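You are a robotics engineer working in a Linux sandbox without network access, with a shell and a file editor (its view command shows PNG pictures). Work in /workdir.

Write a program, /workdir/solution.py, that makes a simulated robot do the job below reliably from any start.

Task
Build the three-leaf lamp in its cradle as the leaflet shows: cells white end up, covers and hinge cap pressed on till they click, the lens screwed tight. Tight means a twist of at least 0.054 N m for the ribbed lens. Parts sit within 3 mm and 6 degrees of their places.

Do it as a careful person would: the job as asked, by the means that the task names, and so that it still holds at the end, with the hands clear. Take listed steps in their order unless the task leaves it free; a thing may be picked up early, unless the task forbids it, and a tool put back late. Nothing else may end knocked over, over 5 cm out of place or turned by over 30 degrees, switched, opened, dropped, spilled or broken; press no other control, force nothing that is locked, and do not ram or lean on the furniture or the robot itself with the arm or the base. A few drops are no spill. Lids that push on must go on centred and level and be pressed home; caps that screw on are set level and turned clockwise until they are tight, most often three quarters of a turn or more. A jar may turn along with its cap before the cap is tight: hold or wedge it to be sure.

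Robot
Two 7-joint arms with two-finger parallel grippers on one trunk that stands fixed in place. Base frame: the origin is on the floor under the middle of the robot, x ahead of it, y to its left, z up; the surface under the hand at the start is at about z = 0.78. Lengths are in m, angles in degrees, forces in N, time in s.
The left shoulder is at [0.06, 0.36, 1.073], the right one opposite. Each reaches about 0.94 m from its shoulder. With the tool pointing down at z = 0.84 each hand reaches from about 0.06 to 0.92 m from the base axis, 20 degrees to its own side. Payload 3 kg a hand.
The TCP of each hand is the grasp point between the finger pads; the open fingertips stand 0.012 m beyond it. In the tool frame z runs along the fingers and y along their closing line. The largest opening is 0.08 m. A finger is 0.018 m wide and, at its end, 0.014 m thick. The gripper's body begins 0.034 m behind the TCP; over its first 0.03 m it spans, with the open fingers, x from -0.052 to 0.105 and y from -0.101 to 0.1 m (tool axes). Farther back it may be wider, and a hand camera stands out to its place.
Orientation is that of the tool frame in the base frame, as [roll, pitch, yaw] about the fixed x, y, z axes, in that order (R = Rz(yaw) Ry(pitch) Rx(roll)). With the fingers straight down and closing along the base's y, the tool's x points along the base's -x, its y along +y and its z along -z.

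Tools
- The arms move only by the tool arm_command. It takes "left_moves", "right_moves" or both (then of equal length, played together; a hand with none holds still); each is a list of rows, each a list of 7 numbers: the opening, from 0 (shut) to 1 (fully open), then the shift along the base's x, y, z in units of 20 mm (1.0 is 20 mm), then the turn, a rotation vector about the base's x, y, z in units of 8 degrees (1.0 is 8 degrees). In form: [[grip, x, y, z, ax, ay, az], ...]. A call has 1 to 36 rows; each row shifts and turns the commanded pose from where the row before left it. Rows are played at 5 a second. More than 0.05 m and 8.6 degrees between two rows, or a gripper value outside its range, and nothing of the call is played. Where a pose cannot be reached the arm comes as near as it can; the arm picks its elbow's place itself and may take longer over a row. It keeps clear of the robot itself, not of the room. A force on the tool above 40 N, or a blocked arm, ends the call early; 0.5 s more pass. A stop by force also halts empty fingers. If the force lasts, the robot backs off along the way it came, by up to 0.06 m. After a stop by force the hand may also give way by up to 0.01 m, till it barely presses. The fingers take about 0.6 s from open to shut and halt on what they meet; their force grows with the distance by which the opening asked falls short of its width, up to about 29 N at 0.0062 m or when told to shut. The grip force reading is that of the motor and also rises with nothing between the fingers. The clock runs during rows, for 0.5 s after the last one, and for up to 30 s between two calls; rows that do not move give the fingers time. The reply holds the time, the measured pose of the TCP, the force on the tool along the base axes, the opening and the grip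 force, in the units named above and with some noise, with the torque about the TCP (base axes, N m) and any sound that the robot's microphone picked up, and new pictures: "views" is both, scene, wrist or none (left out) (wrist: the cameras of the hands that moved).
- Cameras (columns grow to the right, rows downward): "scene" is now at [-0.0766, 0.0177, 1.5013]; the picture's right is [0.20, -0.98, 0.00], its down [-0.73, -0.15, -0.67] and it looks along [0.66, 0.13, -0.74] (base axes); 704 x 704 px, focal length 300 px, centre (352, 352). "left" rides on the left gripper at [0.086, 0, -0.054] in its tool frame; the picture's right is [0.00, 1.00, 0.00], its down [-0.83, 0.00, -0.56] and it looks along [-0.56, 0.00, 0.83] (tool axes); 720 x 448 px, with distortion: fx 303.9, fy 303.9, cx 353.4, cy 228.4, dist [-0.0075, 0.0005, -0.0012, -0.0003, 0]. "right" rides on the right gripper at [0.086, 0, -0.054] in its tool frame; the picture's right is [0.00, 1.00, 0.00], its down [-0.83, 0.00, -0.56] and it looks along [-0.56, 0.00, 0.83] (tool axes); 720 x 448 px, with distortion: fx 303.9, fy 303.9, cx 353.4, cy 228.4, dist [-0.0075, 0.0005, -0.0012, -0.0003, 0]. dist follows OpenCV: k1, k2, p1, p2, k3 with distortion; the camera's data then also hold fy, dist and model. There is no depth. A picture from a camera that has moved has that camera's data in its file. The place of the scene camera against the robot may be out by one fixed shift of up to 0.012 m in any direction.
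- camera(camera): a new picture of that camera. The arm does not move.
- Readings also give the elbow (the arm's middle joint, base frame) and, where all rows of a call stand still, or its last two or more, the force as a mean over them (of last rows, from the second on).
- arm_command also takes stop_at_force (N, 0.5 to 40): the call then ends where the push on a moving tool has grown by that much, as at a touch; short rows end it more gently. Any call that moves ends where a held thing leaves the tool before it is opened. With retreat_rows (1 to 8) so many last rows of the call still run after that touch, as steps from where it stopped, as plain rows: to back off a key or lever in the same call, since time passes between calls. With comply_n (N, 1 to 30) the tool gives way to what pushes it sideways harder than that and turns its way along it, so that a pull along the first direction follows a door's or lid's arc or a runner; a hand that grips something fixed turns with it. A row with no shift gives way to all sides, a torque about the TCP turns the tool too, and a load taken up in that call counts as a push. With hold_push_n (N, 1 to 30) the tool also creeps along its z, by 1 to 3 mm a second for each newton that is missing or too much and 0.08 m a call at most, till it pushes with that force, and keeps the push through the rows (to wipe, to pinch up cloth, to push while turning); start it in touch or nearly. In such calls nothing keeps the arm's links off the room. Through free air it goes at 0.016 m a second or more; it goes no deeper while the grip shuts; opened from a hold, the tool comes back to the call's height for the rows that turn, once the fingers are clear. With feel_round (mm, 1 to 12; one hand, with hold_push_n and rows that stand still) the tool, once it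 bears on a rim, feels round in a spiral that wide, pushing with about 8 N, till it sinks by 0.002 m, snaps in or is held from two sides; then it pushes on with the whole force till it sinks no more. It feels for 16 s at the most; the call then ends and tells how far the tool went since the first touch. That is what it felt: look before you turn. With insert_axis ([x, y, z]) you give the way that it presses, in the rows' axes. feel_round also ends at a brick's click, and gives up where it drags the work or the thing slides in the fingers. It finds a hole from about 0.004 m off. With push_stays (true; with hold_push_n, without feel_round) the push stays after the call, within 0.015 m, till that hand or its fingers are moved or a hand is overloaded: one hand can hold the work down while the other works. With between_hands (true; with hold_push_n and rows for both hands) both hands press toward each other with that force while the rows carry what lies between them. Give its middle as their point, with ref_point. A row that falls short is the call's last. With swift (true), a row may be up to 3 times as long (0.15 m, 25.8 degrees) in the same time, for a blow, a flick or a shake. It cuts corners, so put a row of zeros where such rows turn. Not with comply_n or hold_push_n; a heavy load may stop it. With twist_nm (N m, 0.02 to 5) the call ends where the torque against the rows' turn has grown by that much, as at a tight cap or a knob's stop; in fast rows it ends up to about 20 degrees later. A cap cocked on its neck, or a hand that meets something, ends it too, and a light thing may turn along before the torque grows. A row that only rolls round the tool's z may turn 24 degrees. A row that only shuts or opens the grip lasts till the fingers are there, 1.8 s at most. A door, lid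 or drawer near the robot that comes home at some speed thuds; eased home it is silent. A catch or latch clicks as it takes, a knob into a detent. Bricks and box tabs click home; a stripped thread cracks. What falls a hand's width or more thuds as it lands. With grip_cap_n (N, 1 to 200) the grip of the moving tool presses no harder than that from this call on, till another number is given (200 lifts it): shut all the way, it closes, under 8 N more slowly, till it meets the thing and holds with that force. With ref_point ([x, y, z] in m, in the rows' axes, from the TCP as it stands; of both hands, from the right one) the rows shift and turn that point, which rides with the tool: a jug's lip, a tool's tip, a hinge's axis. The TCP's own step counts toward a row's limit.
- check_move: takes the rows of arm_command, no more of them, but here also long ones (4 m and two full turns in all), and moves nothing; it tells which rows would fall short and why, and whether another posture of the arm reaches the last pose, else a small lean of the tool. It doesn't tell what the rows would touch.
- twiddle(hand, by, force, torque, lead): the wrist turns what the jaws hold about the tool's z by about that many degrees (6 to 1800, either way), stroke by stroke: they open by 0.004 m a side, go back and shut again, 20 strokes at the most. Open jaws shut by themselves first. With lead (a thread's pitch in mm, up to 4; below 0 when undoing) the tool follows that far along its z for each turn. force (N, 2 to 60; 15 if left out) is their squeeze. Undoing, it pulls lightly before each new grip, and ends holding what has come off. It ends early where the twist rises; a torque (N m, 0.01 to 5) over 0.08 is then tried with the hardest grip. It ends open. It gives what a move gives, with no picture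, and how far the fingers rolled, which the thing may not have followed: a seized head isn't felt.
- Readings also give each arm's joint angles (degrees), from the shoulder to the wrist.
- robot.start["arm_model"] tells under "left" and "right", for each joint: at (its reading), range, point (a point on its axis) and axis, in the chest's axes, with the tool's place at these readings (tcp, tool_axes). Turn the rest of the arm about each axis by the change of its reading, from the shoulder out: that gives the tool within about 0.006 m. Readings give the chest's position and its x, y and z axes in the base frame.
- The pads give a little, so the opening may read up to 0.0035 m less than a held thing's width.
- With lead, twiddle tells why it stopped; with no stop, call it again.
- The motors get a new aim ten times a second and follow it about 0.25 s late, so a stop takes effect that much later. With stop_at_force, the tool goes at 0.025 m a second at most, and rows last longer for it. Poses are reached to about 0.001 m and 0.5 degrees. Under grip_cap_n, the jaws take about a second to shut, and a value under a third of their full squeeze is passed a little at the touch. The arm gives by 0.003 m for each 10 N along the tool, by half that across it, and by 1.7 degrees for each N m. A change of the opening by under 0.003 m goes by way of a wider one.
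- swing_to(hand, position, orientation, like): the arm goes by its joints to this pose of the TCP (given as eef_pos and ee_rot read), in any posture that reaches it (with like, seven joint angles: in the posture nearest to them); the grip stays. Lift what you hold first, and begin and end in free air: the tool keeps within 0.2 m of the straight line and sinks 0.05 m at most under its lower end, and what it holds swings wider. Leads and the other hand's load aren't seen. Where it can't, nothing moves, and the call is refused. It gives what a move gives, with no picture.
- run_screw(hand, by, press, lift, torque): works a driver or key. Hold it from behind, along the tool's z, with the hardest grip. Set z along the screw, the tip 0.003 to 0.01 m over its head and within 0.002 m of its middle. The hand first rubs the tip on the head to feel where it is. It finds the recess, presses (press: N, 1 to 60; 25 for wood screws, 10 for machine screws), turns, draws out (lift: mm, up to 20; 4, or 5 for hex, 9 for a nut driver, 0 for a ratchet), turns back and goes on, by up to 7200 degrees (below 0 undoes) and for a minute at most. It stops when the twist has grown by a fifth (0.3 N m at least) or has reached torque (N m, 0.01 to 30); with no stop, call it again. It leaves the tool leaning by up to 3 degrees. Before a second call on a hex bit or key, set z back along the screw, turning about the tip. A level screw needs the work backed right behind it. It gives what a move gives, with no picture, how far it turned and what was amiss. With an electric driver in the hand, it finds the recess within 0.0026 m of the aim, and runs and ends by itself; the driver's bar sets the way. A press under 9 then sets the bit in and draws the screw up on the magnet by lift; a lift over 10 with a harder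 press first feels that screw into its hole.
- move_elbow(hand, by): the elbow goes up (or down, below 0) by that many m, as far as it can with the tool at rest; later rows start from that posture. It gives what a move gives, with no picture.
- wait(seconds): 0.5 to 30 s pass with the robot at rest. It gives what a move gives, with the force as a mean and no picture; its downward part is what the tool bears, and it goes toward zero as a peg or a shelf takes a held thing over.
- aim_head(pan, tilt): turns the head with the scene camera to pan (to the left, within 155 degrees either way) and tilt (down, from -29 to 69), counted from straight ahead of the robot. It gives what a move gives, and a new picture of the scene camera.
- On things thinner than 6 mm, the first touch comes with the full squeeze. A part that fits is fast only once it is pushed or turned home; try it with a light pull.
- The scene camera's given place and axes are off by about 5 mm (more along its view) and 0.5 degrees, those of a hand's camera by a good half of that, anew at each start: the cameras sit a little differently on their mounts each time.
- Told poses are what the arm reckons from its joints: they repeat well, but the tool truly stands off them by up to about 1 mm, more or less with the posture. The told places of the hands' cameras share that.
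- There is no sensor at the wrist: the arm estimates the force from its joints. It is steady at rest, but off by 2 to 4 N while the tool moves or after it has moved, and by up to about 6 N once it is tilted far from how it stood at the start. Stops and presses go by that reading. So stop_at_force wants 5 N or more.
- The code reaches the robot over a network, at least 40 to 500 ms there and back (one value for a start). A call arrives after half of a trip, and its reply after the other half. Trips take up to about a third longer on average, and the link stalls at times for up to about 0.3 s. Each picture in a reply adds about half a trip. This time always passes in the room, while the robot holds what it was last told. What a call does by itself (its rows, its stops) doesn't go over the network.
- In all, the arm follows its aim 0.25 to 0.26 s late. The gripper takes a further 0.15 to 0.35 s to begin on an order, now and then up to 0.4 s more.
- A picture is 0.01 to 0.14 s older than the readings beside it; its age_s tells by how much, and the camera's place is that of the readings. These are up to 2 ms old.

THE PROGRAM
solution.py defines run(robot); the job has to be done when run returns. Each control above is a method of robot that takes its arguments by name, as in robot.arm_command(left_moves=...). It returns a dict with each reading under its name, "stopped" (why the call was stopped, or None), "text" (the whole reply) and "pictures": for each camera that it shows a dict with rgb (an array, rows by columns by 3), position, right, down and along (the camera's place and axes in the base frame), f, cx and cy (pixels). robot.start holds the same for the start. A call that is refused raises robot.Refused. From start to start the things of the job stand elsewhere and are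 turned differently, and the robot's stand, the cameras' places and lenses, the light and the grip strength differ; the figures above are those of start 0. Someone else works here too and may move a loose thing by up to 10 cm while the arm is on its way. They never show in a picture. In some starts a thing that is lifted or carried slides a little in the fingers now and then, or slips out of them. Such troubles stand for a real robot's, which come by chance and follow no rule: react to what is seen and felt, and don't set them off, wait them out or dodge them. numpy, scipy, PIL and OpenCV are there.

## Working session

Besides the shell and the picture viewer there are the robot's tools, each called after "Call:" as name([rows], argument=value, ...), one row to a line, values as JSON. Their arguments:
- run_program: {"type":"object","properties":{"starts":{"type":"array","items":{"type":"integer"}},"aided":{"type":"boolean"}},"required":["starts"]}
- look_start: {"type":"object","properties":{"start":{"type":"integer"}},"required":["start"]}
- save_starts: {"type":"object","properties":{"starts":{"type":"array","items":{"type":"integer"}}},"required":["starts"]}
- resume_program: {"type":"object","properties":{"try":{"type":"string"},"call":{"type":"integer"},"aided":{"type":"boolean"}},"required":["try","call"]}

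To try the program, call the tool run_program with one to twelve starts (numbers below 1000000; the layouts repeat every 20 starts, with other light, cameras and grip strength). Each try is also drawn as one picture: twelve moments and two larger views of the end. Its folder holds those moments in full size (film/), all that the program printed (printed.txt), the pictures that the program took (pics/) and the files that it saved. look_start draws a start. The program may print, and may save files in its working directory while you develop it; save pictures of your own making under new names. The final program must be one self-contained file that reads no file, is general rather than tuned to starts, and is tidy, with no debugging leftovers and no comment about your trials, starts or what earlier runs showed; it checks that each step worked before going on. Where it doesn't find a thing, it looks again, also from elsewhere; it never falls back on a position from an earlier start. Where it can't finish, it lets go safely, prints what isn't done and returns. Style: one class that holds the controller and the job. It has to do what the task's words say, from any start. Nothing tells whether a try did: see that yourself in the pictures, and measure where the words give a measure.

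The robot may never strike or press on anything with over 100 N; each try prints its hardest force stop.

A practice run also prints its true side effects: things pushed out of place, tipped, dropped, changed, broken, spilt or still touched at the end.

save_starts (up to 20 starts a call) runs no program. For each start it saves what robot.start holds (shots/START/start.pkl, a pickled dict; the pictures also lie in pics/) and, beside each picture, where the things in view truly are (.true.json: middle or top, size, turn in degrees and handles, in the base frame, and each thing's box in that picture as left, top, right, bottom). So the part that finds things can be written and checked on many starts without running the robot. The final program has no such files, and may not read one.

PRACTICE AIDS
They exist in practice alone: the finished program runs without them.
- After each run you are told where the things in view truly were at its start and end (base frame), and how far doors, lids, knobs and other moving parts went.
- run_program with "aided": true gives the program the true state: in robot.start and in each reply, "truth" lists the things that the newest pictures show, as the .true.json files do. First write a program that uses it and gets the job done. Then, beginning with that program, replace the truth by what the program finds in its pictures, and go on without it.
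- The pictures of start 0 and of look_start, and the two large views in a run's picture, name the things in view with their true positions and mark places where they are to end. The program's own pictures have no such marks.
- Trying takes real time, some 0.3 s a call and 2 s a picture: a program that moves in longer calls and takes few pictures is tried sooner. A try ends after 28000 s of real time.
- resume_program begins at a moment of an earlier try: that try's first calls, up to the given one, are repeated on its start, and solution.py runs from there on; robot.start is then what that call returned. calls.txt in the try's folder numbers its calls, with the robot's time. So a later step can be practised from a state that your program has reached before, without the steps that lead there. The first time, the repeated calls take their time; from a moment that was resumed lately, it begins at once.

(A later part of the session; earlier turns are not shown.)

Call:
run_program(starts=[77,78,79,80,81,82,83,84,85,86], aided=true)

```text
start 77: the program ran to its end; ended at 793 s after 460 calls; force stops 0; side effects: none; picture: runs/041_start77/film.png
truly, at the start (base frame, m): orange hub middle [0.592, 0.227, 0.825], turned -4.0 degrees; purple cell middle [0.662, 0.27, 0.813], turned -85.0 degrees; grey leaf middle [0.608, 0.356, 0.791], turned -165.0 degrees; light strip middle [0.597, -0.255, 0.8], turned -90.0 degrees; purple cell middle [0.603, 0.15, 0.813], turned -90.0 degrees; grey leaf middle [0.865, 0.293, 0.787], turned 116.0 degrees; light strip middle [0.675, -0.255, 0.8], turned -90.0 degrees; purple cell middle [0.82, -0.028, 0.801], turned -58.0 degrees; grey leaf middle [0.728, 0.392, 0.786], turned 11.0 degrees; light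 strip middle [0.753, -0.255, 0.8], turned -90.0 degrees; opal cover middle [0.563, -0.44, 0.793], turned 119.0 degrees; opal cover middle [0.754, -0.457, 0.791], turned -108.0 degrees; opal cover middle [0.543, -0.233, 0.791], turned 96.0 degrees; orange hinge cap middle [0.743, 0.046, 0.801], turned -90.0 degrees; ribbed lens middle [0.743, -0.142, 0.801], turned -90.0 degrees; lamp cradle middle [0.672, -0.05, 0.825], turned -90.0 degrees
truly, at the end (base frame, m): orange hub middle [0.648, -0.044, 0.833], turned 30.0 degrees; grey leaf middle [0.612, 0.02, 0.863], turned 120.0 degrees; grey leaf middle [0.611, -0.118, 0.863], turned -120.0 degrees; grey leaf middle [0.731, -0.05, 0.863], turned 0.0 degrees; opal cover middle [0.608, 0.025, 0.872], turned 120.0 degrees; opal cover middle [0.608, -0.124, 0.872], turned -120.0 degrees; opal cover middle [0.737, -0.05, 0.872], turned 0.0 degrees; orange hinge cap middle [0.651, -0.05, 0.881], turned -52.0 degrees; ribbed lens middle [0.651, -0.05, 0.901], turned -118.0 degrees; battery middle [0.588, -0.68, 0.793], turned -4.0 degrees; driver board middle [0.609, -0.7, 0.786], turned to -0.0 degrees (shut 0.0, open 170.0)
truly, parts that move: battery lead turns from 0 (shut) to 110 (open) degrees: -0 at the start, -0 to -0 on the way, 0 at the end; green press button slides from 0 (shut) to 5 (open) mm: -0 at the start, -0 to -0 on the way, -0 at the end; driver board turns from 0 (shut) to 170 (open) degrees: -0 at the start, -0 to -0 on the way, -0 at the end
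the lamp is built

start 78: the program ran to its end; ended at 733 s after 436 calls; force stops 0; side effects: none; picture: runs/041_start78/film.png
truly, at the start (base frame, m): orange hub middle [0.639, 0.36, 0.825], turned -70.0 degrees; purple cell middle [0.488, 0.383, 0.813], turned 164.0 degrees; grey leaf middle [0.474, 0.528, 0.794], turned -77.0 degrees; light strip middle [0.497, -0.055, 0.8], turned -90.0 degrees; purple cell middle [0.503, 0.35, 0.813], turned -90.0 degrees; grey leaf middle [0.575, 0.465, 0.794], turned 90.0 degrees; light strip middle [0.575, -0.055, 0.8], turned -90.0 degrees; purple cell middle [0.559, 0.291, 0.813], turned 95.0 degrees; grey leaf middle [0.656, 0.538, 0.793], turned -112.0 degrees; light strip middle [0.653, -0.055, 0.8], turned -90.0 degrees; opal cover middle [0.438, -0.092, 0.788], turned 88.0 degrees; opal cover middle [0.548, -0.249, 0.792], turned 127.0 degrees; opal cover middle [0.64, -0.251, 0.792], turned 93.0 degrees; orange hinge cap middle [0.643, 0.246, 0.801], turned -90.0 degrees; ribbed lens middle [0.739, -0.212, 0.793], turned 29.0 degrees; lamp cradle middle [0.572, 0.15, 0.825], turned -90.0 degrees
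truly, at the end (base frame, m): orange hub middle [0.548, 0.156, 0.833], turned 30.0 degrees; grey leaf middle [0.631, 0.15, 0.863], turned -1.0 degrees; grey leaf middle [0.511, 0.082, 0.863], turned -120.0 degrees; grey leaf middle [0.512, 0.22, 0.863], turned 120.0 degrees; opal cover middle [0.638, 0.149, 0.872], turned -1.0 degrees; opal cover middle [0.509, 0.225, 0.872], turned 120.0 degrees; opal cover middle [0.508, 0.076, 0.872], turned 60.0 degrees; orange hinge cap middle [0.551, 0.15, 0.881], turned -37.0 degrees; ribbed lens middle [0.551, 0.15, 0.901], turned 102.0 degrees; battery middle [0.488, -0.481, 0.793], turned -4.0 degrees; driver board middle [0.509, -0.5, 0.786], turned to -0.0 degrees (shut 0.0, open 170.0); driver board middle [0.481, -0.598, 0.786], turned to -0.0 degrees (shut 0.0, open 170.0); battery middle [0.509, -0.616, 0.793], turned -173.0 degrees; battery middle [0.563, -0.592, 0.793], turned 9.0 degrees; driver board middle [0.562, -0.482, 0.786], turned to -0.0 degrees (shut 0.0, open 170.0); battery middle [0.587, -0.504, 0.793], turned 174.0 degrees
truly, parts that move: green press button slides from 0 (shut) to 5 (open) mm: -0 at the start, -0 to -0 on the way, -0 at the end; battery lead turns from 0 (shut) to 110 (open) degrees: -0 at the start, -0 to -0 on the way, 0 at the end; driver board turns from 0 (shut) to 170 (open) degrees: -0 at the start, -0 to -0 on the way, -0 at the end; driver board turns from 0 (shut) to 170 (open) degrees: -0 at the start, -0 to -0 on the way, -0 at the end; driver board turns from 0 (shut) to 170 (open) degrees: -0 at the start, -0 to -0 on the way, -0 at the end; driver board turns from 0 (shut) to 170 (open) degrees: -0 at the start, -0 to -0 on the way, -0 at the end
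setback: the cap is not where it was
the lamp is built

start 79: the program ran to its end; ended at 943 s after 454 calls; force stops 0; side effects: none; picture: runs/041_start79/film.png
truly, at the start (base frame, m): orange hub middle [0.822, 0.226, 0.805], turned -88.0 degrees; purple cell middle [0.553, 0.195, 0.813], turned -90.0 degrees; grey leaf middle [0.539, 0.323, 0.794], turned -153.0 degrees; light strip middle [0.547, -0.255, 0.8], turned -90.0 degrees; purple cell middle [0.553, 0.15, 0.813], turned -90.0 degrees; grey leaf middle [0.625, 0.265, 0.794], turned 90.0 degrees; light strip middle [0.625, -0.255, 0.8], turned -90.0 degrees; purple cell middle [0.553, 0.105, 0.813], turned -90.0 degrees; grey leaf middle [0.732, 0.347, 0.792], turned 43.0 degrees; light strip middle [0.703, -0.255, 0.8], turned -90.0 degrees; opal cover middle [0.582, -0.418, 0.794], turned 69.0 degrees; opal cover middle [0.795, -0.405, 0.787], turned -61.0 degrees; opal cover middle [0.711, -0.356, 0.794], turned 90.0 degrees; orange hinge cap middle [0.693, 0.046, 0.801], turned -90.0 degrees; ribbed lens middle [0.693, -0.142, 0.801], turned -90.0 degrees; lamp cradle middle [0.622, -0.05, 0.825], turned -90.0 degrees
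truly, at the end (base frame, m): orange hub middle [0.598, -0.055, 0.834], turned 150.0 degrees; grey leaf middle [0.681, -0.05, 0.863], turned 0.0 degrees; grey leaf middle [0.561, -0.118, 0.863], turned -120.0 degrees; grey leaf middle [0.562, 0.02, 0.863], turned 120.0 degrees; opal cover middle [0.558, -0.124, 0.872], turned 60.0 degrees; opal cover middle [0.558, 0.025, 0.872], turned 120.0 degrees; opal cover middle [0.687, -0.05, 0.872], turned 0.0 degrees; orange hinge cap middle [0.601, -0.049, 0.881], turned -46.0 degrees; ribbed lens middle [0.601, -0.049, 0.901], turned -108.0 degrees; battery middle [0.538, -0.68, 0.793], turned -4.0 degrees; driver board middle [0.559, -0.7, 0.786], turned to -0.0 degrees (shut 0.0, open 170.0); driver board middle [0.612, -0.682, 0.786], turned to -0.0 degrees (shut 0.0, open 170.0); battery middle [0.637, -0.704, 0.793], turned 174.0 degrees
truly, parts that move: battery lead turns from 0 (shut) to 110 (open) degrees: -0 at the start, -0 to -0 on the way, -0 at the end; green press button slides from 0 (shut) to 5 (open) mm: -0 at the start, -0 to -0 on the way, -0 at the end; driver board turns from 0 (shut) to 170 (open) degrees: -0 at the start, -0 to -0 on the way, -0 at the end; driver board turns from 0 (shut) to 170 (open) degrees: -0 at the start, -0 to -0 on the way, -0 at the end; driver board turns from 0 (shut) to 170 (open) degrees: -0 at the start, -0 to -0 on the way, -0 at the end
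setback: the fingers did not shut on the cover as they should
the lamp is built

start 80: the program ran to its end; ended at 729 s after 425 calls; force stops 0; side effects: none; picture: runs/041_start80/film.png
truly, at the start (base frame, m): orange hub middle [0.7, 0.494, 0.817], turned 157.0 degrees; purple cell middle [0.453, 0.395, 0.813], turned -90.0 degrees; grey leaf middle [0.413, 0.555, 0.786], turned 17.0 degrees; light strip middle [0.447, -0.055, 0.8], turned -90.0 degrees; purple cell middle [0.453, 0.35, 0.813], turned -90.0 degrees; grey leaf middle [0.524, 0.558, 0.791], turned -87.0 degrees; light strip middle [0.525, -0.055, 0.8], turned -90.0 degrees; purple cell middle [0.498, 0.291, 0.813], turned -51.0 degrees; grey leaf middle [0.603, 0.465, 0.794], turned 90.0 degrees; light strip middle [0.603, -0.055, 0.8], turned -90.0 degrees; opal cover middle [0.69, -0.121, 0.786], turned 56.0 degrees; opal cover middle [0.448, -0.157, 0.794], turned 54.0 degrees; opal cover middle [0.586, -0.308, 0.786], turned 34.0 degrees; orange hinge cap middle [0.593, 0.246, 0.801], turned -90.0 degrees; ribbed lens middle [0.593, 0.058, 0.801], turned -90.0 degrees; green press button middle [0.796, -0.191, 0.857], slid to -0.0 (shut 0.0, open 0.005)
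truly, at the end (base frame, m): orange hub middle [0.498, 0.144, 0.833], turned 150.0 degrees; grey leaf middle [0.581, 0.15, 0.863], turned 0.0 degrees; grey leaf middle [0.462, 0.219, 0.863], turned 120.0 degrees; grey leaf middle [0.462, 0.082, 0.863], turned -120.0 degrees; opal cover middle [0.458, 0.076, 0.872], turned 60.0 degrees; opal cover middle [0.587, 0.15, 0.872], turned 0.0 degrees; opal cover middle [0.459, 0.225, 0.872], turned 120.0 degrees; orange hinge cap middle [0.501, 0.15, 0.881], turned -61.0 degrees; ribbed lens middle [0.501, 0.15, 0.901], turned -102.0 degrees; battery middle [0.438, -0.481, 0.793], turned -4.0 degrees; driver board middle [0.459, -0.5, 0.786], turned to -0.0 degrees (shut 0.0, open 170.0); driver board middle [0.431, -0.598, 0.786], turned to -0.0 degrees (shut 0.0, open 170.0); battery middle [0.459, -0.616, 0.793], turned -173.0 degrees; battery middle [0.513, -0.592, 0.793], turned 9.0 degrees; driver board middle [0.512, -0.482, 0.786], turned to -0.0 degrees (shut 0.0, open 170.0); battery middle [0.537, -0.504, 0.793], turned 174.0 degrees
truly, parts that move: green press button slides from 0 (shut) to 5 (open) mm: -0 at the start, -0 to -0 on the way, -0 at the end; battery lead turns from 0 (shut) to 110 (open) degrees: -0 at the start, -0 to -0 on the way, 0 at the end; driver board turns from 0 (shut) to 170 (open) degrees: -0 at the start, -0 to -0 on the way, -0 at the end; driver board turns from 0 (shut) to 170 (open) degrees: -0 at the start, -0 to -0 on the way, -0 at the end; driver board turns from 0 (shut) to 170 (open) degrees: -0 at the start, -0 to -0 on the way, -0 at the end
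the lamp is built

start 81: the program ran to its end; ended at 804 s after 427 calls; force stops 0; side effects: none; picture: runs/041_start81/film.png
truly, at the start (base frame, m): orange hub middle [0.739, 0.21, 0.825], turned -70.0 degrees; purple cell middle [0.603, 0.245, 0.813], turned -90.0 degrees; grey leaf middle [0.634, 0.314, 0.794], turned -16.0 degrees; light strip middle [0.597, -0.205, 0.8], turned -90.0 degrees; purple cell middle [0.603, 0.2, 0.813], turned -90.0 degrees; grey leaf middle [0.676, 0.43, 0.786], turned -133.0 degrees; light strip middle [0.675, -0.205, 0.8], turned -90.0 degrees; purple cell middle [0.627, 0.143, 0.813], turned -19.0 degrees; grey leaf middle [0.778, 0.32, 0.794], turned -145.0 degrees; light strip middle [0.753, -0.205, 0.8], turned -90.0 degrees; opal cover middle [0.564, -0.321, 0.794], turned -20.0 degrees; opal cover middle [0.675, -0.322, 0.794], turned -90.0 degrees; opal cover middle [0.703, -0.466, 0.786], turned 123.0 degrees; orange hinge cap middle [0.743, 0.096, 0.801], turned -90.0 degrees; ribbed lens middle [0.743, -0.092, 0.801], turned -90.0 degrees; lamp cradle middle [0.672, 0.0, 0.825], turned -90.0 degrees
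truly, at the end (base frame, m): orange hub middle [0.648, 0.005, 0.833], turned 31.0 degrees; grey leaf middle [0.611, 0.069, 0.863], turned 120.0 degrees; grey leaf middle [0.731, 0.0, 0.863], turned -1.0 degrees; grey leaf middle [0.611, -0.069, 0.863], turned -120.0 degrees; opal cover middle [0.608, -0.074, 0.872], turned 60.0 degrees; opal cover middle [0.608, 0.075, 0.872], turned -60.0 degrees; opal cover middle [0.737, 0.0, 0.872], turned -1.0 degrees; orange hinge cap middle [0.651, 0.0, 0.881], turned -14.0 degrees; ribbed lens middle [0.651, 0.0, 0.901], turned -113.0 degrees; battery middle [0.588, -0.631, 0.793], turned -4.0 degrees; driver board middle [0.609, -0.65, 0.786], turned to -0.0 degrees (shut 0.0, open 170.0); driver board middle [0.662, -0.632, 0.786], turned to -0.0 degrees (shut 0.0, open 170.0)
truly, parts that move: battery lead turns from 0 (shut) to 110 (open) degrees: -0 at the start, -0 to -0 on the way, -0 at the end; green press button slides from 0 (shut) to 5 (open) mm: -0 at the start, -0 to -0 on the way, -0 at the end; driver board turns from 0 (shut) to 170 (open) degrees: -0 at the start, -0 to -0 on the way, -0 at the end; driver board turns from 0 (shut) to 170 (open) degrees: -0 at the start, -0 to -0 on the way, -0 at the end; driver board turns from 0 (shut) to 170 (open) degrees: -0 at the start, -0 to -0 on the way, -0 at the end
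the lamp is built

start 82: the program ran to its end; ended at 701 s after 430 calls; force stops 0; side effects: none; picture: runs/041_start82/film.png
truly, at the start (base frame, m): orange hub middle [0.639, 0.16, 0.825], turned -70.0 degrees; purple cell middle [0.521, 0.344, 0.805], turned -85.0 degrees; grey leaf middle [0.713, 0.328, 0.791], turned -98.0 degrees; light strip middle [0.497, -0.255, 0.8], turned -90.0 degrees; purple cell middle [0.511, 0.131, 0.813], turned -100.0 degrees; grey leaf middle [0.575, 0.265, 0.794], turned 90.0 degrees; light strip middle [0.575, -0.255, 0.8], turned -90.0 degrees; purple cell middle [0.524, 0.088, 0.813], turned 2.0 degrees; grey leaf middle [0.653, 0.265, 0.794], turned 90.0 degrees; light strip middle [0.653, -0.255, 0.8], turned -90.0 degrees; opal cover middle [0.462, -0.454, 0.791], turned 93.0 degrees; opal cover middle [0.575, -0.372, 0.794], turned -90.0 degrees; opal cover middle [0.671, -0.396, 0.794], turned -84.0 degrees; orange hinge cap middle [0.643, 0.046, 0.801], turned -90.0 degrees; ribbed lens middle [0.643, -0.142, 0.801], turned -90.0 degrees; lamp cradle middle [0.572, -0.05, 0.825], turned -90.0 degrees
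truly, at the end (base frame, m): orange hub middle [0.548, -0.044, 0.833], turned 30.0 degrees; grey leaf middle [0.511, -0.118, 0.863], turned -120.0 degrees; grey leaf middle [0.631, -0.05, 0.863], turned -1.0 degrees; grey leaf middle [0.512, 0.02, 0.863], turned 120.0 degrees; opal cover middle [0.508, -0.123, 0.872], turned 60.0 degrees; opal cover middle [0.638, -0.05, 0.872], turned 179.0 degrees; opal cover middle [0.508, 0.025, 0.872], turned -60.0 degrees; orange hinge cap middle [0.551, -0.05, 0.881], turned -58.0 degrees; ribbed lens middle [0.551, -0.05, 0.901], turned -114.0 degrees; battery middle [0.488, -0.68, 0.793], turned -4.0 degrees; driver board middle [0.509, -0.7, 0.786], turned to -0.0 degrees (shut 0.0, open 170.0); driver board middle [0.562, -0.682, 0.786], turned to -0.0 degrees (shut 0.0, open 170.0); battery middle [0.587, -0.704, 0.793], turned 174.0 degrees; battery middle [0.651, -0.68, 0.793], turned 3.0 degrees
truly, parts that move: press ram slides from 0 (shut) to 105 (open) mm: 0 at the start, 0 to 0 on the way, 0 at the end; battery lead turns from 0 (shut) to 110 (open) degrees: -0 at the start, -0 to -0 on the way, -0 at the end; green press button slides from 0 (shut) to 5 (open) mm: -0 at the start, -0 to -0 on the way, -0 at the end; driver board turns from 0 (shut) to 170 (open) degrees: -0 at the start, -0 to -0 on the way, -0 at the end; driver board turns from 0 (shut) to 170 (open) degrees: -0 at the start, -0 to -0 on the way, -0 at the end
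the lamp is built

start 83: the program ran to its end; ended at 896 s after 510 calls; force stops 0; side effects: none; picture: runs/041_start83/film.png
truly, at the start (base frame, m): orange hub middle [0.596, 0.239, 0.825], turned 175.0 degrees; purple cell middle [0.503, 0.295, 0.813], turned -90.0 degrees; grey leaf middle [0.497, 0.365, 0.794], turned 90.0 degrees; light strip middle [0.497, -0.155, 0.8], turned -90.0 degrees; purple cell middle [0.48, 0.242, 0.813], turned -78.0 degrees; grey leaf middle [0.63, 0.442, 0.793], turned -68.0 degrees; light strip middle [0.575, -0.155, 0.8], turned -90.0 degrees; purple cell middle [0.721, 0.052, 0.801], turned 180.0 degrees; grey leaf middle [0.769, 0.37, 0.787], turned -105.0 degrees; light strip middle [0.653, -0.155, 0.8], turned -90.0 degrees; opal cover middle [0.459, -0.32, 0.794], turned 101.0 degrees; opal cover middle [0.571, -0.309, 0.794], turned 47.0 degrees; opal cover middle [0.718, -0.271, 0.791], turned -108.0 degrees; orange hinge cap middle [0.643, 0.146, 0.801], turned -90.0 degrees; ribbed lens middle [0.643, -0.042, 0.801], turned -90.0 degrees; lamp cradle middle [0.572, 0.05, 0.825], turned -90.0 degrees
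truly, at the end (base frame, m): orange hub middle [0.558, 0.05, 0.833], turned -90.0 degrees; grey leaf middle [0.631, 0.05, 0.863], turned 0.0 degrees; grey leaf middle [0.512, -0.018, 0.863], turned -120.0 degrees; grey leaf middle [0.512, 0.119, 0.863], turned 120.0 degrees; opal cover middle [0.637, 0.05, 0.872], turned 0.0 degrees; opal cover middle [0.509, 0.125, 0.872], turned 120.0 degrees; opal cover middle [0.508, -0.024, 0.872], turned -120.0 degrees; orange hinge cap middle [0.551, 0.05, 0.881], turned -59.0 degrees; ribbed lens middle [0.551, 0.05, 0.901], turned -98.0 degrees; battery middle [0.488, -0.581, 0.793], turned -4.0 degrees; driver board middle [0.509, -0.6, 0.786], turned to -0.0 degrees (shut 0.0, open 170.0); driver board middle [0.562, -0.582, 0.786], turned to -0.0 degrees (shut 0.0, open 170.0); battery middle [0.587, -0.604, 0.793], turned 174.0 degrees; driver board middle [0.481, -0.698, 0.786], turned to -0.0 degrees (shut 0.0, open 170.0); battery middle [0.509, -0.716, 0.793], turned -173.0 degrees; battery middle [0.563, -0.692, 0.793], turned 9.0 degrees
truly, parts that move: battery lead turns from 0 (shut) to 110 (open) degrees: -0 at the start, -0 to -0 on the way, -0 at the end; green press button slides from 0 (shut) to 5 (open) mm: -0 at the start, -0 to -0 on the way, -0 at the end; driver board turns from 0 (shut) to 170 (open) degrees: -0 at the start, -0 to -0 on the way, -0 at the end; driver board turns from 0 (shut) to 170 (open) degrees: -0 at the start, -0 to -0 on the way, -0 at the end; driver board turns from 0 (shut) to 170 (open) degrees: -0 at the start, -0 to -0 on the way, -0 at the end; driver board turns from 0 (shut) to 170 (open) degrees: -0 at the start, -0 to -0 on the way, -0 at the end
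setback: the cover does not go into its place
the lamp is built

start 84: the program ran to its end; ended at 815 s after 412 calls; force stops 0; side effects: none; picture: runs/041_start84/film.png
truly, at the start (base frame, m): orange hub middle [0.628, 0.16, 0.825], turned -86.0 degrees; purple cell middle [0.637, 0.25, 0.813], turned -156.0 degrees; grey leaf middle [0.497, 0.315, 0.793], turned -74.0 degrees; light strip middle [0.547, -0.255, 0.8], turned -90.0 degrees; purple cell middle [0.553, 0.15, 0.813], turned -90.0 degrees; grey leaf middle [0.657, 0.387, 0.786], turned 2.0 degrees; light strip middle [0.625, -0.255, 0.8], turned -90.0 degrees; purple cell middle [0.553, 0.105, 0.813], turned -90.0 degrees; grey leaf middle [0.773, 0.304, 0.792], turned -41.0 degrees; light strip middle [0.703, -0.255, 0.8], turned -90.0 degrees; opal cover middle [0.57, -0.505, 0.786], turned 150.0 degrees; opal cover middle [0.714, -0.351, 0.794], turned 87.0 degrees; opal cover middle [0.747, -0.444, 0.791], turned 166.0 degrees; orange hinge cap middle [0.693, 0.046, 0.801], turned -90.0 degrees; ribbed lens middle [0.521, -0.372, 0.801], turned -60.0 degrees; lamp cradle middle [0.622, -0.05, 0.825], turned -90.0 degrees
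truly, at the end (base frame, m): orange hub middle [0.598, -0.043, 0.833], turned 29.0 degrees; grey leaf middle [0.561, -0.118, 0.863], turned -120.0 degrees; grey leaf middle [0.68, -0.05, 0.863], turned 0.0 degrees; grey leaf middle [0.562, 0.02, 0.863], turned 121.0 degrees; opal cover middle [0.687, -0.05, 0.872], turned 179.0 degrees; opal cover middle [0.558, -0.123, 0.872], turned 60.0 degrees; opal cover middle [0.558, 0.026, 0.872], turned -60.0 degrees; orange hinge cap middle [0.601, -0.049, 0.881], turned -129.0 degrees; ribbed lens middle [0.601, -0.049, 0.901], turned -28.0 degrees; battery middle [0.538, -0.681, 0.793], turned -4.0 degrees; driver board middle [0.559, -0.7, 0.786], turned to -0.0 degrees (shut 0.0, open 170.0); driver board middle [0.612, -0.682, 0.786], turned to -0.0 degrees (shut 0.0, open 170.0)
truly, parts that move: battery lead turns from 0 (shut) to 110 (open) degrees: -0 at the start, -0 to -0 on the way, -0 at the end; green press button slides from 0 (shut) to 5 (open) mm: -0 at the start, -0 to -0 on the way, -0 at the end; driver board turns from 0 (shut) to 170 (open) degrees: -0 at the start, -0 to -0 on the way, -0 at the end; driver board turns from 0 (shut) to 170 (open) degrees: -0 at the start, -0 to -0 on the way, -0 at the end
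the lamp is built

start 85: the program ran to its end; ended at 703 s after 427 calls; force stops 0; side effects: none; picture: runs/041_start85/film.png
truly, at the start (base frame, m): orange hub middle [0.639, 0.26, 0.825], turned -70.0 degrees; purple cell middle [0.503, 0.295, 0.813], turned -90.0 degrees; grey leaf middle [0.472, 0.436, 0.794], turned 58.0 degrees; light strip middle [0.497, -0.155, 0.8], turned -90.0 degrees; purple cell middle [0.503, 0.25, 0.813], turned -90.0 degrees; grey leaf middle [0.575, 0.365, 0.794], turned 90.0 degrees; light strip middle [0.575, -0.155, 0.8], turned -90.0 degrees; purple cell middle [0.524, 0.204, 0.813], turned 100.0 degrees; grey leaf middle [0.728, 0.403, 0.786], turned 94.0 degrees; light strip middle [0.653, -0.155, 0.8], turned -90.0 degrees; opal cover middle [0.497, -0.272, 0.794], turned -90.0 degrees; opal cover middle [0.575, -0.272, 0.794], turned -90.0 degrees; opal cover middle [0.644, -0.357, 0.791], turned 97.0 degrees; orange hinge cap middle [0.643, 0.146, 0.801], turned -90.0 degrees; ribbed lens middle [0.748, -0.226, 0.793], turned -103.0 degrees; lamp leaflet middle [0.812, 0.045, 0.913], turned -91.0 degrees
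truly, at the end (base frame, m): orange hub middle [0.548, 0.056, 0.833], turned 30.0 degrees; grey leaf middle [0.631, 0.05, 0.863], turned 0.0 degrees; grey leaf middle [0.512, 0.12, 0.863], turned 120.0 degrees; grey leaf middle [0.511, -0.018, 0.863], turned -120.0 degrees; opal cover middle [0.638, 0.05, 0.872], turned -180.0 degrees; opal cover middle [0.508, 0.125, 0.872], turned -60.0 degrees; opal cover middle [0.508, -0.023, 0.872], turned 60.0 degrees; orange hinge cap middle [0.551, 0.051, 0.881], turned -104.0 degrees; ribbed lens middle [0.551, 0.051, 0.901], turned -21.0 degrees; battery middle [0.488, -0.58, 0.793], turned -4.0 degrees; driver board middle [0.509, -0.6, 0.786], turned to -0.0 degrees (shut 0.0, open 170.0); driver board middle [0.562, -0.582, 0.786], turned to -0.0 degrees (shut 0.0, open 170.0); battery middle [0.587, -0.604, 0.793], turned 174.0 degrees; driver board middle [0.482, -0.698, 0.786], turned to -0.0 degrees (shut 0.0, open 170.0); battery middle [0.509, -0.716, 0.793], turned -173.0 degrees; battery middle [0.563, -0.692, 0.793], turned 9.0 degrees
truly, parts that move: battery lead turns from 0 (shut) to 110 (open) degrees: -0 at the start, -0 to -0 on the way, 0 at the end; green press button slides from 0 (shut) to 5 (open) mm: -0 at the start, -0 to -0 on the way, -0 at the end; driver board turns from 0 (shut) to 170 (open) degrees: -0 at the start, -0 to -0 on the way, -0 at the end; driver board turns from 0 (shut) to 170 (open) degrees: -0 at the start, -0 to -0 on the way, -0 at the end; driver board turns from 0 (shut) to 170 (open) degrees: -0 at the start, -0 to -0 on the way, -0 at the end
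setback: the cover is not where it was
the lamp is built

start 86: the program ran to its end; ended at 844 s after 525 calls; force stops 0; side effects: none; picture: runs/041_start86/film.png
truly, at the start (base frame, m): orange hub middle [0.539, 0.36, 0.825], turned -70.0 degrees; purple cell middle [0.403, 0.395, 0.813], turned -90.0 degrees; grey leaf middle [0.416, 0.477, 0.794], turned -46.0 degrees; light strip middle [0.397, -0.055, 0.8], turned -90.0 degrees; purple cell middle [0.403, 0.35, 0.813], turned -90.0 degrees; grey leaf middle [0.425, 0.585, 0.786], turned -161.0 degrees; light strip middle [0.475, -0.055, 0.8], turned -90.0 degrees; purple cell middle [0.403, 0.305, 0.813], turned -90.0 degrees; grey leaf middle [0.667, 0.457, 0.787], turned 117.0 degrees; light strip middle [0.553, -0.055, 0.8], turned -90.0 degrees; opal cover middle [0.399, -0.288, 0.786], turned -157.0 degrees; opal cover middle [0.493, -0.156, 0.794], turned -2.0 degrees; opal cover middle [0.607, -0.226, 0.791], turned 90.0 degrees; orange hinge cap middle [0.543, 0.246, 0.801], turned -90.0 degrees; ribbed lens middle [0.543, 0.058, 0.801], turned -90.0 degrees; press ram middle [0.826, -0.296, 1.079], slid to 0.0 (shut 0.0, open 0.105)
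truly, at the end (base frame, m): orange hub middle [0.448, 0.156, 0.833], turned 29.0 degrees; grey leaf middle [0.412, 0.22, 0.863], turned 121.0 degrees; light strip middle [0.399, -0.151, 0.791], turned 70.0 degrees; grey leaf middle [0.531, 0.15, 0.863], turned 0.0 degrees; grey leaf middle [0.411, 0.082, 0.863], turned -120.0 degrees; opal cover middle [0.537, 0.15, 0.872], turned 0.0 degrees; opal cover middle [0.408, 0.077, 0.872], turned 61.0 degrees; opal cover middle [0.409, 0.225, 0.872], turned 121.0 degrees; orange hinge cap middle [0.451, 0.151, 0.881], turned -115.0 degrees; ribbed lens middle [0.451, 0.151, 0.901], turned -91.0 degrees; battery middle [0.388, -0.481, 0.793], turned -4.0 degrees; driver board middle [0.409, -0.5, 0.786], turned to -0.0 degrees (shut 0.0, open 170.0); battery middle [0.487, -0.504, 0.793], turned 174.0 degrees; battery middle [0.409, -0.616, 0.793], turned -173.0 degrees; battery middle [0.463, -0.592, 0.793], turned 9.0 degrees; driver board middle [0.462, -0.482, 0.786], turned to -0.0 degrees (shut 0.0, open 170.0)
truly, parts that move: press ram slides from 0 (shut) to 105 (open) mm: 0 at the start, 0 to 0 on the way, 0 at the end; green press button slides from 0 (shut) to 5 (open) mm: -0 at the start, -0 to -0 on the way, -0 at the end; battery lead turns from 0 (shut) to 110 (open) degrees: -0 at the start, -0 to -0 on the way, -0 at the end; driver board turns from 0 (shut) to 170 (open) degrees: -0 at the start, -0 to -0 on the way, -0 at the end; driver board turns from 0 (shut) to 170 (open) degrees: -0 at the start, -0 to -0 on the way, -0 at the end; driver board turns from 0 (shut) to 170 (open) degrees: -0 at the start, -0 to -0 on the way, -0 at the end
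setback: the strip does not go into its place
setback: the strip does not show in the fingers as it should
the lamp is built
```

```bash
cd /workdir; python dev/sum.py 041 | cut -c1-420; grep -c ODD runs/041_*/log.txt | tr '\n' ' '; grep -n "^==" runs/041_start86/log.txt | grep -n strip; awk '/== install \(.strip/{f=1} /== install \(.cover/{f=0} f' runs/041_start86/log.txt | cut -c1-215 | sed 's/ bias.*//' 
```

```text
041_start77 ['cell,2:set down', 'cell,2:set down'] S_S_S__S | rolled ['714.0', '2.0'] | worst misfit 1.6 1.2 merit 0.48 end call 460 t 792.7 cpu 144
041_start78 ['cell,1:press', 'cap,0:SETBACK the cap is not where it was call 370 v 122'] S_S_S__S | rolled ['719.0', '2.0'] | worst misfit 1.2 1.1 merit 0.50 end call 436 t 732.6 cpu 112
041_start79 ['hub,0:hand over', 'cover,1:SETBACK the fingers did not shut on the cover as they should'] S_S_S__S | rolled ['673.0', '2.0'] | worst misfit 1.4 1.1 merit 0.50 end call 454 t 943.1 cpu 120
041_start80 [] S_S_S__S | rolled ['709.0', '2.0'] | worst misfit 1.0 1.1 merit 0.52 end call 425 t 728.8 cpu 109
041_start81 ['cell,2:press'] S_S_S__S | rolled ['715.0', '2.0'] | worst misfit 1.2 1.1 merit 0.46 end call 427 t 803.7 cpu 102
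041_start82 [] S_S_S__S | rolled ['719.0', '2.0'] | worst misfit 1.3 1.1 merit 0.57 end call 430 t 701.4 cpu 102
041_start83 ['cell,1:press', 'cell,2:set down', 'cover,2:SETBACK the cover does not go into its place call 412 v 143', 'cover,2:set down', 'cover,2:26 held'] S_S_S__S | rolled ['719.0', '2.0'] | worst misfit 1.3 1.2 merit 0.49 end call 510 t 896.0 cpu 163
041_start84 [] S_S_S__S | rolled ['719.0', '2.0'] | worst misfit 1.5 1.2 merit 0.47 end call 412 t 814.6 cpu 110
041_start85 ['cover,0:SETBACK the cover is not where it was call 282 v 99'] S_S_S__S | rolled ['709.0', '2.0'] | worst misfit 1.2 0.9 merit 0.61 end call 427 t 702.9 cpu 108
041_start86 ['strip,0:SETBACK the strip does not go into its place call 271 v 101', 'strip,0:set down', 'strip,0:27 held', 'strip,2:SETBACK the strip does not show in the fingers as it should ', 'strip,2:miss', 'strip,2:10 held'] [thud]_SS__S_S | rolled ['709.0', '2.0'] | worst misfit 1.6 12.1 merit 0.36 end call 525 t 843.9 cpu 135
runs/041_start77/log.txt:12 runs/041_start78/log.txt:2 runs/041_start79/log.txt:0 runs/041_start80/log.txt:7 runs/041_start81/log.txt:0 runs/041_start82/log.txt:0 runs/041_start83/log.txt:33 runs/041_start84/log.txt:5 runs/041_start85/log.txt:0 runs/041_start86/log.txt:60 9:112:== install ('strip', 0) call 202 t 291.2 cpu 67 v 72 snaps 0
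10:154:== install ('strip', 0) call 282 t 378.1 cpu 82 v 102 snaps 0
11:178:== install ('strip', 1) call 306 t 412.0 cpu 89 v 110 snaps 0
12:202:== install ('strip', 2) call 330 t 444.7 cpu 94 v 118 snaps 0
13:240:== install ('strip', 2) call 368 t 496.0 cpu 100 v 132 snaps 0
== install ('strip', 0) call 202 t 291.2 cpu 67 v 72 snaps 0
  located v74 strip 1.23 flat (398.2 -54.7 796.8 | yaw 90.2 tilt 0.1) e-t [ 1.2  0.3 -0.6] y-90.0 t0
  plan direct right cost 6.64 grip [-0.   0.   4.8] [ 0.  0. -1.] cam -1.0 twist [0. 0. 0.] w 30 open 44 drop 20 cpu 2
   #212 arm_command right [398.3 -54.9 801. ] F [1.1, -0.3, 0.3] w 0.0441 stop: None heard: None
  grasp v75 (398.5 -54.9 796.6 | yaw 90.3 tilt 0.1) e-t [ 1.5  0.1 -0.8] y-90.0 t0 width 28.5
   held v76 change [ 0.2  0.4 -3.2  7.9  0.1  0.1] to place (-1.6 -1.0 50.5 | yaw -0.0 tilt 8.1) e-t [0.2 0.9 0.5] y0.0 t8
   held v77 change [ 0.2  0.  -0.1  0.1  0.1 -0. ] to place (-0.3 -0.4 26.5 | yaw -0.1 tilt 0.2) e-t [-0.1  0.6  0.5] y0.0 t0
   held v78 change [ 0.   0.  -0.   0.1 -0.  -0. ] to place (-0.4 -0.7 23.2 | yaw -0.1 tilt 0.1) e-t [-0.1  0.9  0.2] y0.0 t0
   held v79 change [-0. -0.  0.  0.  0. -0.] to place (0.2 0.1 23.2 | yaw -0.1 tilt 0.2) e-t [0.4 1.  0.3] y0.0 t0
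   #224 arm_command right [534.7 150.4 884.4] F [0.6, -0.1, 1.7] w 0.0285 stop: stopped in row 2 (right hand): F heard: None
   held v80 change [-0. -0.  0. -0. -0. -0.] to place (0.4 -1.2 22.8 | yaw -0.1 tilt 0.4) e-t [ 0.1  1.3 -0.2] y0.0 t0
   held v81 change [-0.1  0.   0.1 -0.  -0.   0. ] to place (0.8 -1.0 34.7 | yaw -0.1 tilt 0.4) e-t [-0.2  1.1  0.7] y0.0 t0
   held v82 change [ 0.1 -0.  -0.1  0.   0.  -0. ] to place (-0.5 -1.3 25.4 | yaw -0.1 tilt 0.4) e-t [0.1 0.5 0.4] y0.0 t0
   held v83 change [ 0. -0. -0.  0. -0. -0.] to place (0.3 -0.1 23.6 | yaw -0.1 tilt 0.5) e-t [0.3 1.3 0.6] y0.0 t0
   #232 arm_command right [535.4 150.9 884.5] F [1.1, -0.4, 0.1] w 0.0285 stop: stopped in row 2 (right hand): F heard: None
   held v84 change [ 0.  0. -0. -0. -0. -0.] to place (-0.0 -1.7 22.9 | yaw -0.1 tilt 0.2) e-t [-0.4  0.9 -0. ] y0.0 t0
   held v85 change [-0.   0.   0.  -0.1  0.  -0. ] to place (0.7 -1.6 34.7 | yaw 0.0 tilt 0.1) e-t [-0.   0.7 -0.3] y0.0 t0
   held v86 change [ 0. -0. -0.  0. -0. -0.] to place (0.3 -0.6 25.3 | yaw 0.0 tilt 0.1) e-t [0.3 0.7 0.3] y0.0 t0
   held v87 change [ 0.   0.  -0.   0.1 -0.  -0. ] to place (0.1 0.3 23.4 | yaw 0.0 tilt 0.2) e-t [-0.5  0.9  0.4] y0.0 t0
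   #240 arm_command right [535.2 150.5 884.5] F [-1.3, -0.5, 5.3] w 0.0285 stop: None heard: None
   held v88 change [-0. -0.  0.  0.  0.  0.] to place (0.2 -1.2 23.1 | yaw 0.0 tilt 0.6) e-t [0.4 1.3 0.1] y1.0 t0
   held v89 change [-0.1  0.   0.1 -0.1  0.   0. ] to place (0.0 -1.2 35.4 | yaw 0.0 tilt 0.1) e-t [-0.4  1.4  0.5] y0.0 t0
   held v90 change [ 0.1 -0.  -0.1  0.  -0.  -0. ] to place (0.1 -0.3 26.2 | yaw 0.0 tilt 0.2) e-t [0.5 0.4 0.3] y0.0 t0
   held v91 change [ 0.   0.  -0.   0.1 -0.   0. ] to place (-0.1 -0.4 23.2 | yaw 0.0 tilt 0.3) e-t [-0.3  0.6  0.3] y0.0 t0
   #249 arm_command right [535.1 151.4 884.4] F [-1.0, -0.5, 5.4] w 0.0285 stop: None heard: None
   held v92 change [-0.1 -0.   0.1 -0.  -0.1 -0. ] to place (0.2 -1.9 23.0 | yaw 0.0 tilt 0.2) e-t [-0.6  1.   0. ] y1.0 t0
   held v93 change [-0.   0.   0.   0.   0.   0.1] to place (0.4 -1.7 34.7 | yaw -0.1 tilt 0.5) e-t [ 0.2  0.8 -0.3] y0.0 t0
   held v94 change [ 0.1 -0.  -0.1 -0.1  0.  -0.1] to place (0.4 -0.1 25.7 | yaw -0.1 tilt 0.2) e-t [0.2 1.2 0.7] y0.0 t0
   held v95 change [ 0. -0. -0.  0. -0.  0.] to place (0.4 -0.4 23.6 | yaw -0.1 tilt 0.2) e-t [0.2 0.5 0.6] y0.0 t0
   #258 arm_command right [534.7 150.6 884.4] F [-0.1, 0.5, 5.7] w 0.0285 stop: None heard: None
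   held v96 change [ 0.  0. -0. -0. -0. -0.] to place (0.6 -1.1 22.9 | yaw 0.0 tilt 0.3) e-t [ 0.   1.3 -0.1] y1.0 t0
   held v97 change [-0.  -0.   0.  -0.1  0.1  0. ] to place (0.6 -0.9 35.6 | yaw 0.5 tilt 0.3) e-t [0.1 1.1 0.6] y1.0 t0
   held v98 change [ 0.   0.  -0.   0.1 -0.1 -0. ] to place (-0.3 0.0 26.3 | yaw -0.1 tilt 0.3) e-t [-0.1  1.1  0.3] y0.0 t0
   held v99 change [ 0.   0.  -0.   0.1 -0.   0. ] to place (-0.6 -0.1 23.9 | yaw -0.1 tilt 0.1) e-t [0.2 1.2 1. ] y0.0 t0
   #267 arm_command right [535.4 150.9 884.2] F [-1.1, -0.6, 4.4] w 0.0285 stop: None heard: None
   held v100 change [-0. -0.  0. -0.  0.  0.] to place (-0.2 -1.5 23.1 | yaw 0.0 tilt 0.3) e-t [-0.2  0.6  0.1] y1.0 t0
   held v101 change [-0.1  0.   0.1 -0.  -0.1  0. ] to place (0.2 -1.5 34.9 | yaw 0.4 tilt 0.3) e-t [-0.5  0.6 -0.1] y1.0 t0
  SETBACK the strip does not go into its place call 271 v 101
  set down
   held v102 change [ 0.2  0.  -0.2  0.1  0.2 -0. ] to place (0.7 -5.5 44.8 | yaw 0.0 tilt 0.1) e-t [-0.4  1.1  0.5] y-90.0 t8
   #280 arm_command right [ 497.  -350.   792.4] F [0.4, 0.8, 1.4] w 0.0282 stop: stopped in row 2 (right hand): F heard: None
   at (498.1 -349.8 790.6 | yaw 90.0 tilt 8.2)
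== install ('strip', 0) call 282 t 378.1 cpu 82 v 102 snaps 0
   ODD #285 right [-65.3, -22.5, 107.5, 131.7, 30.7, 45.8, 20.9]
  located v104 strip 1.19 flat (474.5 -56.0 796.6 | yaw 89.9 tilt 0.2) e-t [-0.5 -1.  -0.8] y-90.0 t0
  plan direct right cost 6.65 grip [-0.   0.   4.8] [ 0.  0. -1.] cam -1.0 twist [0. 0. 0.] w 30 open 44 drop 20 cpu 3
   ODD #288 right [-95.6, -24.7, 134.3, 133.0, 32.5, 33.7, -76.2]
   ODD #290 right [-97.5, -26.8, 136.7, 132.6, 35.3, 32.5, -78.5]
   ODD #291 right [-100.8, -31.1, 141.1, 131.3, 40.4, 30.1, -82.0]
   #291 arm_command right [474.2 -56.9 801.5] F [1.3, 0.9, 1.9] w 0.0441 stop: None heard: None
   ODD #292 right [-100.8, -31.1, 141.1, 131.3, 40.4, 30.1, -82.0]
  grasp v105 (475.2 -56.2 796.0 | yaw 89.9 tilt 0.3) e-t [ 0.2 -1.2 -1.4] y-90.0 t0 width 28.8
   ODD #293 right [-95.6, -25.9, 134.5, 132.8, 34.3, 33.6, -77.9]
   ODD #295 right [-103.5, -42.6, 142.6, 89.1, 28.8, 58.7, -149.3]
   held v106 change [-0.5  0.2 -0.4  3.3  0.   0.1] to place (0.8 -0.7 49.9 | yaw -0.3 tilt 3.0) e-t [-0.1 -0.3 -1.1] y0.0 t3
   ODD #297 right [-103.5, -46.1, 142.6, 87.1, 27.9, 59.4, -148.5]
   held v107 change [ 0.  0. -0.  0. -0. -0.] to place (-0.1 -1.0 25.8 | yaw 0.0 tilt 0.1) e-t [-0.3  1.2 -0.1] y1.0 t0
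   ODD #299 right [-103.5, -46.3, 142.6, 87.2, 28.0, 59.1, -148.6]
   held v108 change [-0. -0.  0. -0. -0. -0.] to place (-0.1 -0.6 23.6 | yaw 0.1 tilt 0.1) e-t [-0.3  0.8 -0.4] y1.0 t0
   ODD #301 right [-103.6, -46.5, 142.7, 87.4, 28.2, 58.8, -148.8]
   #301 arm_command right [537.3 147.5 882.9] F [1.1, 0.2, 1.0] w 0.0288 stop: None heard: None
   held v109 change [ 0. -0. -0.  0.  0. -0.] to place (-0.5 0.3 20.7 | yaw 0.1 tilt 0.1) e-t [ 0.1  0.8 -0.3] y1.0 t0
   ODD #303 right [-103.4, -46.4, 142.7, 87.7, 28.2, 58.7, -148.7]
   ODD #304 right [-102.7, -44.4, 141.3, 86.6, 27.2, 61.7, -148.1]
   ODD #305 right [-102.5, -41.8, 141.3, 89.4, 28.9, 59.4, -150.0]
  inspect v110 0.95 (0.1 -0.7 -0.1 | yaw 0.0 tilt 0.7) misfit 0.7 0.3 e-t [-0.5  0.7 -0.1] y1.0 t0
== install ('strip', 1) call 306 t 412.0 cpu 89 v 110 snaps 0
   ODD #309 right [-74.8, -45.2, 105.1, 118.0, 51.8, 60.3, 4.1]
  located v112 strip 1.20 flat (553.5 -54.7 796.9 | yaw 90.0 tilt 0.0) e-t [ 0.5  0.3 -0.5] y-90.0 t0
  plan direct right cost 8.47 grip [-0.   0.   7.8] [ 0.  0. -1.] cam -1.0 twist [0. 0. 0.] w 30 open 44 drop 16 cpu 2
   ODD #312 right [-96.6, -39.7, 127.0, 118.3, 45.7, 45.4, -88.1]
   ODD #314 right [-97.6, -41.0, 128.5, 118.2, 47.3, 44.3, -89.0]
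   ODD #315 right [-100.1, -44.3, 131.9, 117.1, 50.6, 42.2, -90.9]
   #315 arm_command right [551.  -57.1 803.5] F [-0.3, -0.3, 1.4] w 0.0438 stop: None heard: None
   ODD #316 right [-99.9, -44.3, 131.9, 117.4, 51.0, 41.7, -90.7]
  grasp v113 (552.4 -54.5 797.7 | yaw 89.9 tilt 0.1) e-t [-0.6  0.5  0.3] y-90.0 t0 width 28.8
   ODD #317 right [-96.2, -40.3, 127.0, 118.7, 46.9, 44.6, -88.4]
   ODD #319 right [-82.4, -43.3, 133.1, 95.0, 36.4, 57.8, -81.0]
   held v114 change [-0.5 -0.5 -1.  -3.6  0.2 -0.2] to place (0.7 0.9 45.2 | yaw 0.1 tilt 3.6) e-t [1.  0.8 0.3] y-60.0 t4
   ODD #321 right [-81.1, -44.7, 133.5, 98.0, 38.2, 51.0, -81.9]
   held v115 change [-0.   0.   0.  -0.1 -0.1  0.1] to place (0.2 0.3 22.4 | yaw -0.1 tilt 0.2) e-t [-0.3  0.5  0.6] y-60.0 t0
   ODD #323 right [-81.2, -45.0, 133.7, 98.0, 38.4, 50.8, -82.0]
   held v116 change [ 0.1 -0.  -0.1  0.   0.1 -0. ] to place (0.0 0.4 18.7 | yaw -0.0 tilt 0.2) e-t [-0.4  0.3 -0.1] y-60.0 t0
   ODD #325 right [-81.3, -45.3, 133.8, 97.9, 38.6, 50.7, -81.6]
   #325 arm_command right [407.6 222.  881.5] F [-0.5, -1.2, 0.7] w 0.0288 stop: None heard: None
   held v117 change [ 0.  0. -0. -0.  0. -0.] to place (0.1 0.0 16.8 | yaw -0.5 tilt 0.2) e-t [-0.   0.5  1. ] y-61.0 t0
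   ODD #327 right [-81.3, -45.3, 133.8, 97.9, 38.6, 50.7, -81.6]
   ODD #328 right [-79.6, -42.7, 131.5, 98.3, 36.8, 53.0, -80.7]
   ODD #329 right [-81.5, -42.9, 131.5, 94.4, 36.0, 59.3, -80.3]
  inspect v118 0.92 (0.2 0.5 0.0 | yaw -0.0 tilt 0.1) misfit 0.6 0.1 e-t [-0.1  1.2  0.2] y-60.0 t0
== install ('strip', 2) call 330 t 444.7 cpu 94 v 118 snaps 0
  located v120 strip 1.17 flat (500.0 -349.5 779.4 | yaw 89.8 tilt 0.0) e-t [-0.   1.5 -1. ] y-90.0 t0
  plan direct right cost 8.25 grip [ 0.   0.  13.8] [-0. -0. -1.] cam 0.0 twist [0. 0. 0.] w 8 open 22 drop 0 cpu 0
   ODD #336 right [-110.1, -24.2, 117.8, 145.6, 45.4, 30.9, -30.8]
   ODD #338 right [-114.0, -26.4, 122.5, 144.8, 49.4, 29.9, -33.6]
   ODD #339 right [-119.6, -30.6, 129.8, 143.1, 56.7, 27.8, -38.6]
   #339 arm_command right [ 499.4 -352.   792.8] F [0.8, 1.2, 1.6] w 0.0222 stop: stopped in row 2 (right hand): F heard: None
   ODD #340 right [-119.5, -30.6, 129.8, 143.2, 56.7, 27.8, -38.6]
  grasp v121 (499.7 -349.7 779.4 | yaw 89.6 tilt 0.0) e-t [-0.3  1.3 -1. ] y-90.0 t0 width 6.9
   ODD #341 right [-110.4, -25.3, 118.7, 145.5, 47.4, 30.4, -32.1]
   ODD #343 right [-81.3, -22.0, 131.7, 124.5, 24.4, 43.2, -115.4]
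   held v122 change [ 1.2  0.   2.4 -0.   0.6 -0. ] to place (0.2 2.9 35.8 | yaw 0.0 tilt 0.4) e-t [0.1 0.8 0.7] y60.0 t0
   ODD #345 right [-83.7, -23.4, 134.9, 125.2, 25.8, 40.9, -116.0]
   held v123 change [ 0.1  0.  -0.1  0.   0.   0. ] to place (2.3 -0.5 16.4 | yaw -0.1 tilt 0.4) e-t [0.  0.7 1.3] y60.0 t0
   ODD #347 right [-83.9, -23.9, 135.2, 125.0, 26.3, 40.7, -116.2]
   held v124 change [-0.2 -0.1  0.2 -0.  -0.2 -0.1] to place (1.5 -1.4 13.0 | yaw -0.1 tilt 0.2) e-t [-0.4  0.8  1. ] y60.0 t0
   ODD #349 right [-84.8, -25.6, 136.5, 125.1, 28.3, 39.3, -117.6]
   #349 arm_command right [405.9  73.5 873.3] F [-0.4, -0.5, 0.7] w 0.0069 stop: stopped in row 2 (right hand): F heard: None
   held v125 change [-0.1 -0.2  1.5 -3.  45.5  0.8] to place (2.9 10.0 3.6 | yaw -2.0 tilt 45.7) e-t [ 7.3 -4.1  2.8] y60.0 t0
   ODD #351 right [-83.7, -24.1, 135.0, 125.2, 26.7, 40.5, -116.6]
   held v126 change [ 3.  -0.2  2.   3.1  4.3 -1.1] to place (2.3 14.2 14.3 | yaw -1.0 tilt 49.9) e-t [11.  -5.8  1.3] y60.0 t0
   ODD #353 right [-107.2, -34.6, 140.2, 109.7, 63.7, 87.0, -148.7]
   held v127 change [ 29.3  -0.2 -26.5   0.5  -4.4   0.4] to place (1.1 36.4 9.7 | yaw -0.7 tilt 4.6) e-t [ 40.7 -22.1 -15.4] y61.0 t50
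   ODD #355 right [-99.9, -30.8, 138.9, 114.6, 63.1, 79.7, -145.9]
   held v128 change [-0.8 -0.  -0.7 -0.5 -2.9 -0.7] to place (1.3 -2.2 13.5 | yaw 0.3 tilt 2.9) e-t [ 41.1 -20.7 -11.6] y61.0 t45
   ODD #357 right [-97.5, -30.3, 137.8, 115.3, 61.5, 76.4, -144.5]
   held v129 change [ 1.   0.  -0.1  0.9  2.  -0.3] to place (0.9 1.5 13.9 | yaw -0.1 tilt 2.9) e-t [ 43.3 -22.1  -8.2] y61.0 t42
   ODD #359 right [-98.8, -31.0, 138.3, 114.4, 62.1, 79.0, -144.4]
   held v130 change [12.   0.1 -6.8 -1.3  4.2 -0.6] to place (0.6 14.9 13.1 | yaw 1.1 tilt 4.9) e-t [ 56.  -28.5 -10. ] y61.0 t44
   ODD #361 right [-99.7, -30.6, 139.3, 115.0, 65.2, 81.2, -144.8]
   held v131 change [-4.   0.2 11.5  1.   2.2  0.9] to place (3.3 -10.5 10.4 | yaw -1.4 tilt 2.7) e-t [ 44.7 -25.1 -17.6] y60.0 t48
   ODD #363 right [-102.7, -34.0, 140.3, 112.4, 66.1, 84.9, -147.5]
   #363 arm_command right [370.9  94.4 886.3] F [0.2, 0.7, 0.8] w 0.0069 stop: None heard: None
  SETBACK the strip does not show in the fingers as it should call 364 v 132
   ODD #367 right [-106.9, 22.2, 137.2, 128.3, 15.3, 84.8, -69.5]
   #367 arm_command right [ 380.  -111.4 1129.6] F [0.1, -0.5, 1.1] w 0.0 stop: stopped in row 18 (right hand): the held thing left the tool heard: thud
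   miss [-19.5 410.3   0.5] [-38.    7.3 -97.2] goal [ 400. -520. 1130.] lean/yaw [0. 0. 0.] 0 [-106.9, 22.2, 137.2, 128.3, 15.3, 84.8, -69.5] [0.1, -0.5, 1.1] w 0.0
   #368 swing_to right [ 399.7 -520.  1129.8] F [1.9, 1.0, -1.0] w 0.0 stop: None heard: None
== install ('strip', 2) call 368 t 496.0 cpu 100 v 132 snaps 0
  inspect v133 0.39 (-0.1 -1.2 10.5 | yaw 0.1 tilt 4.7) misfit 1.6 12.1 e-t [  -0.4 -147.    10.5] y-60.0 t0
  inspect v135 0.36 (-0.0 -0.2 0.6 | yaw -0.0 tilt 0.5) misfit 0.2 0.8 e-t [   0.8 -147.3    0.7] y-60.0 t0
```

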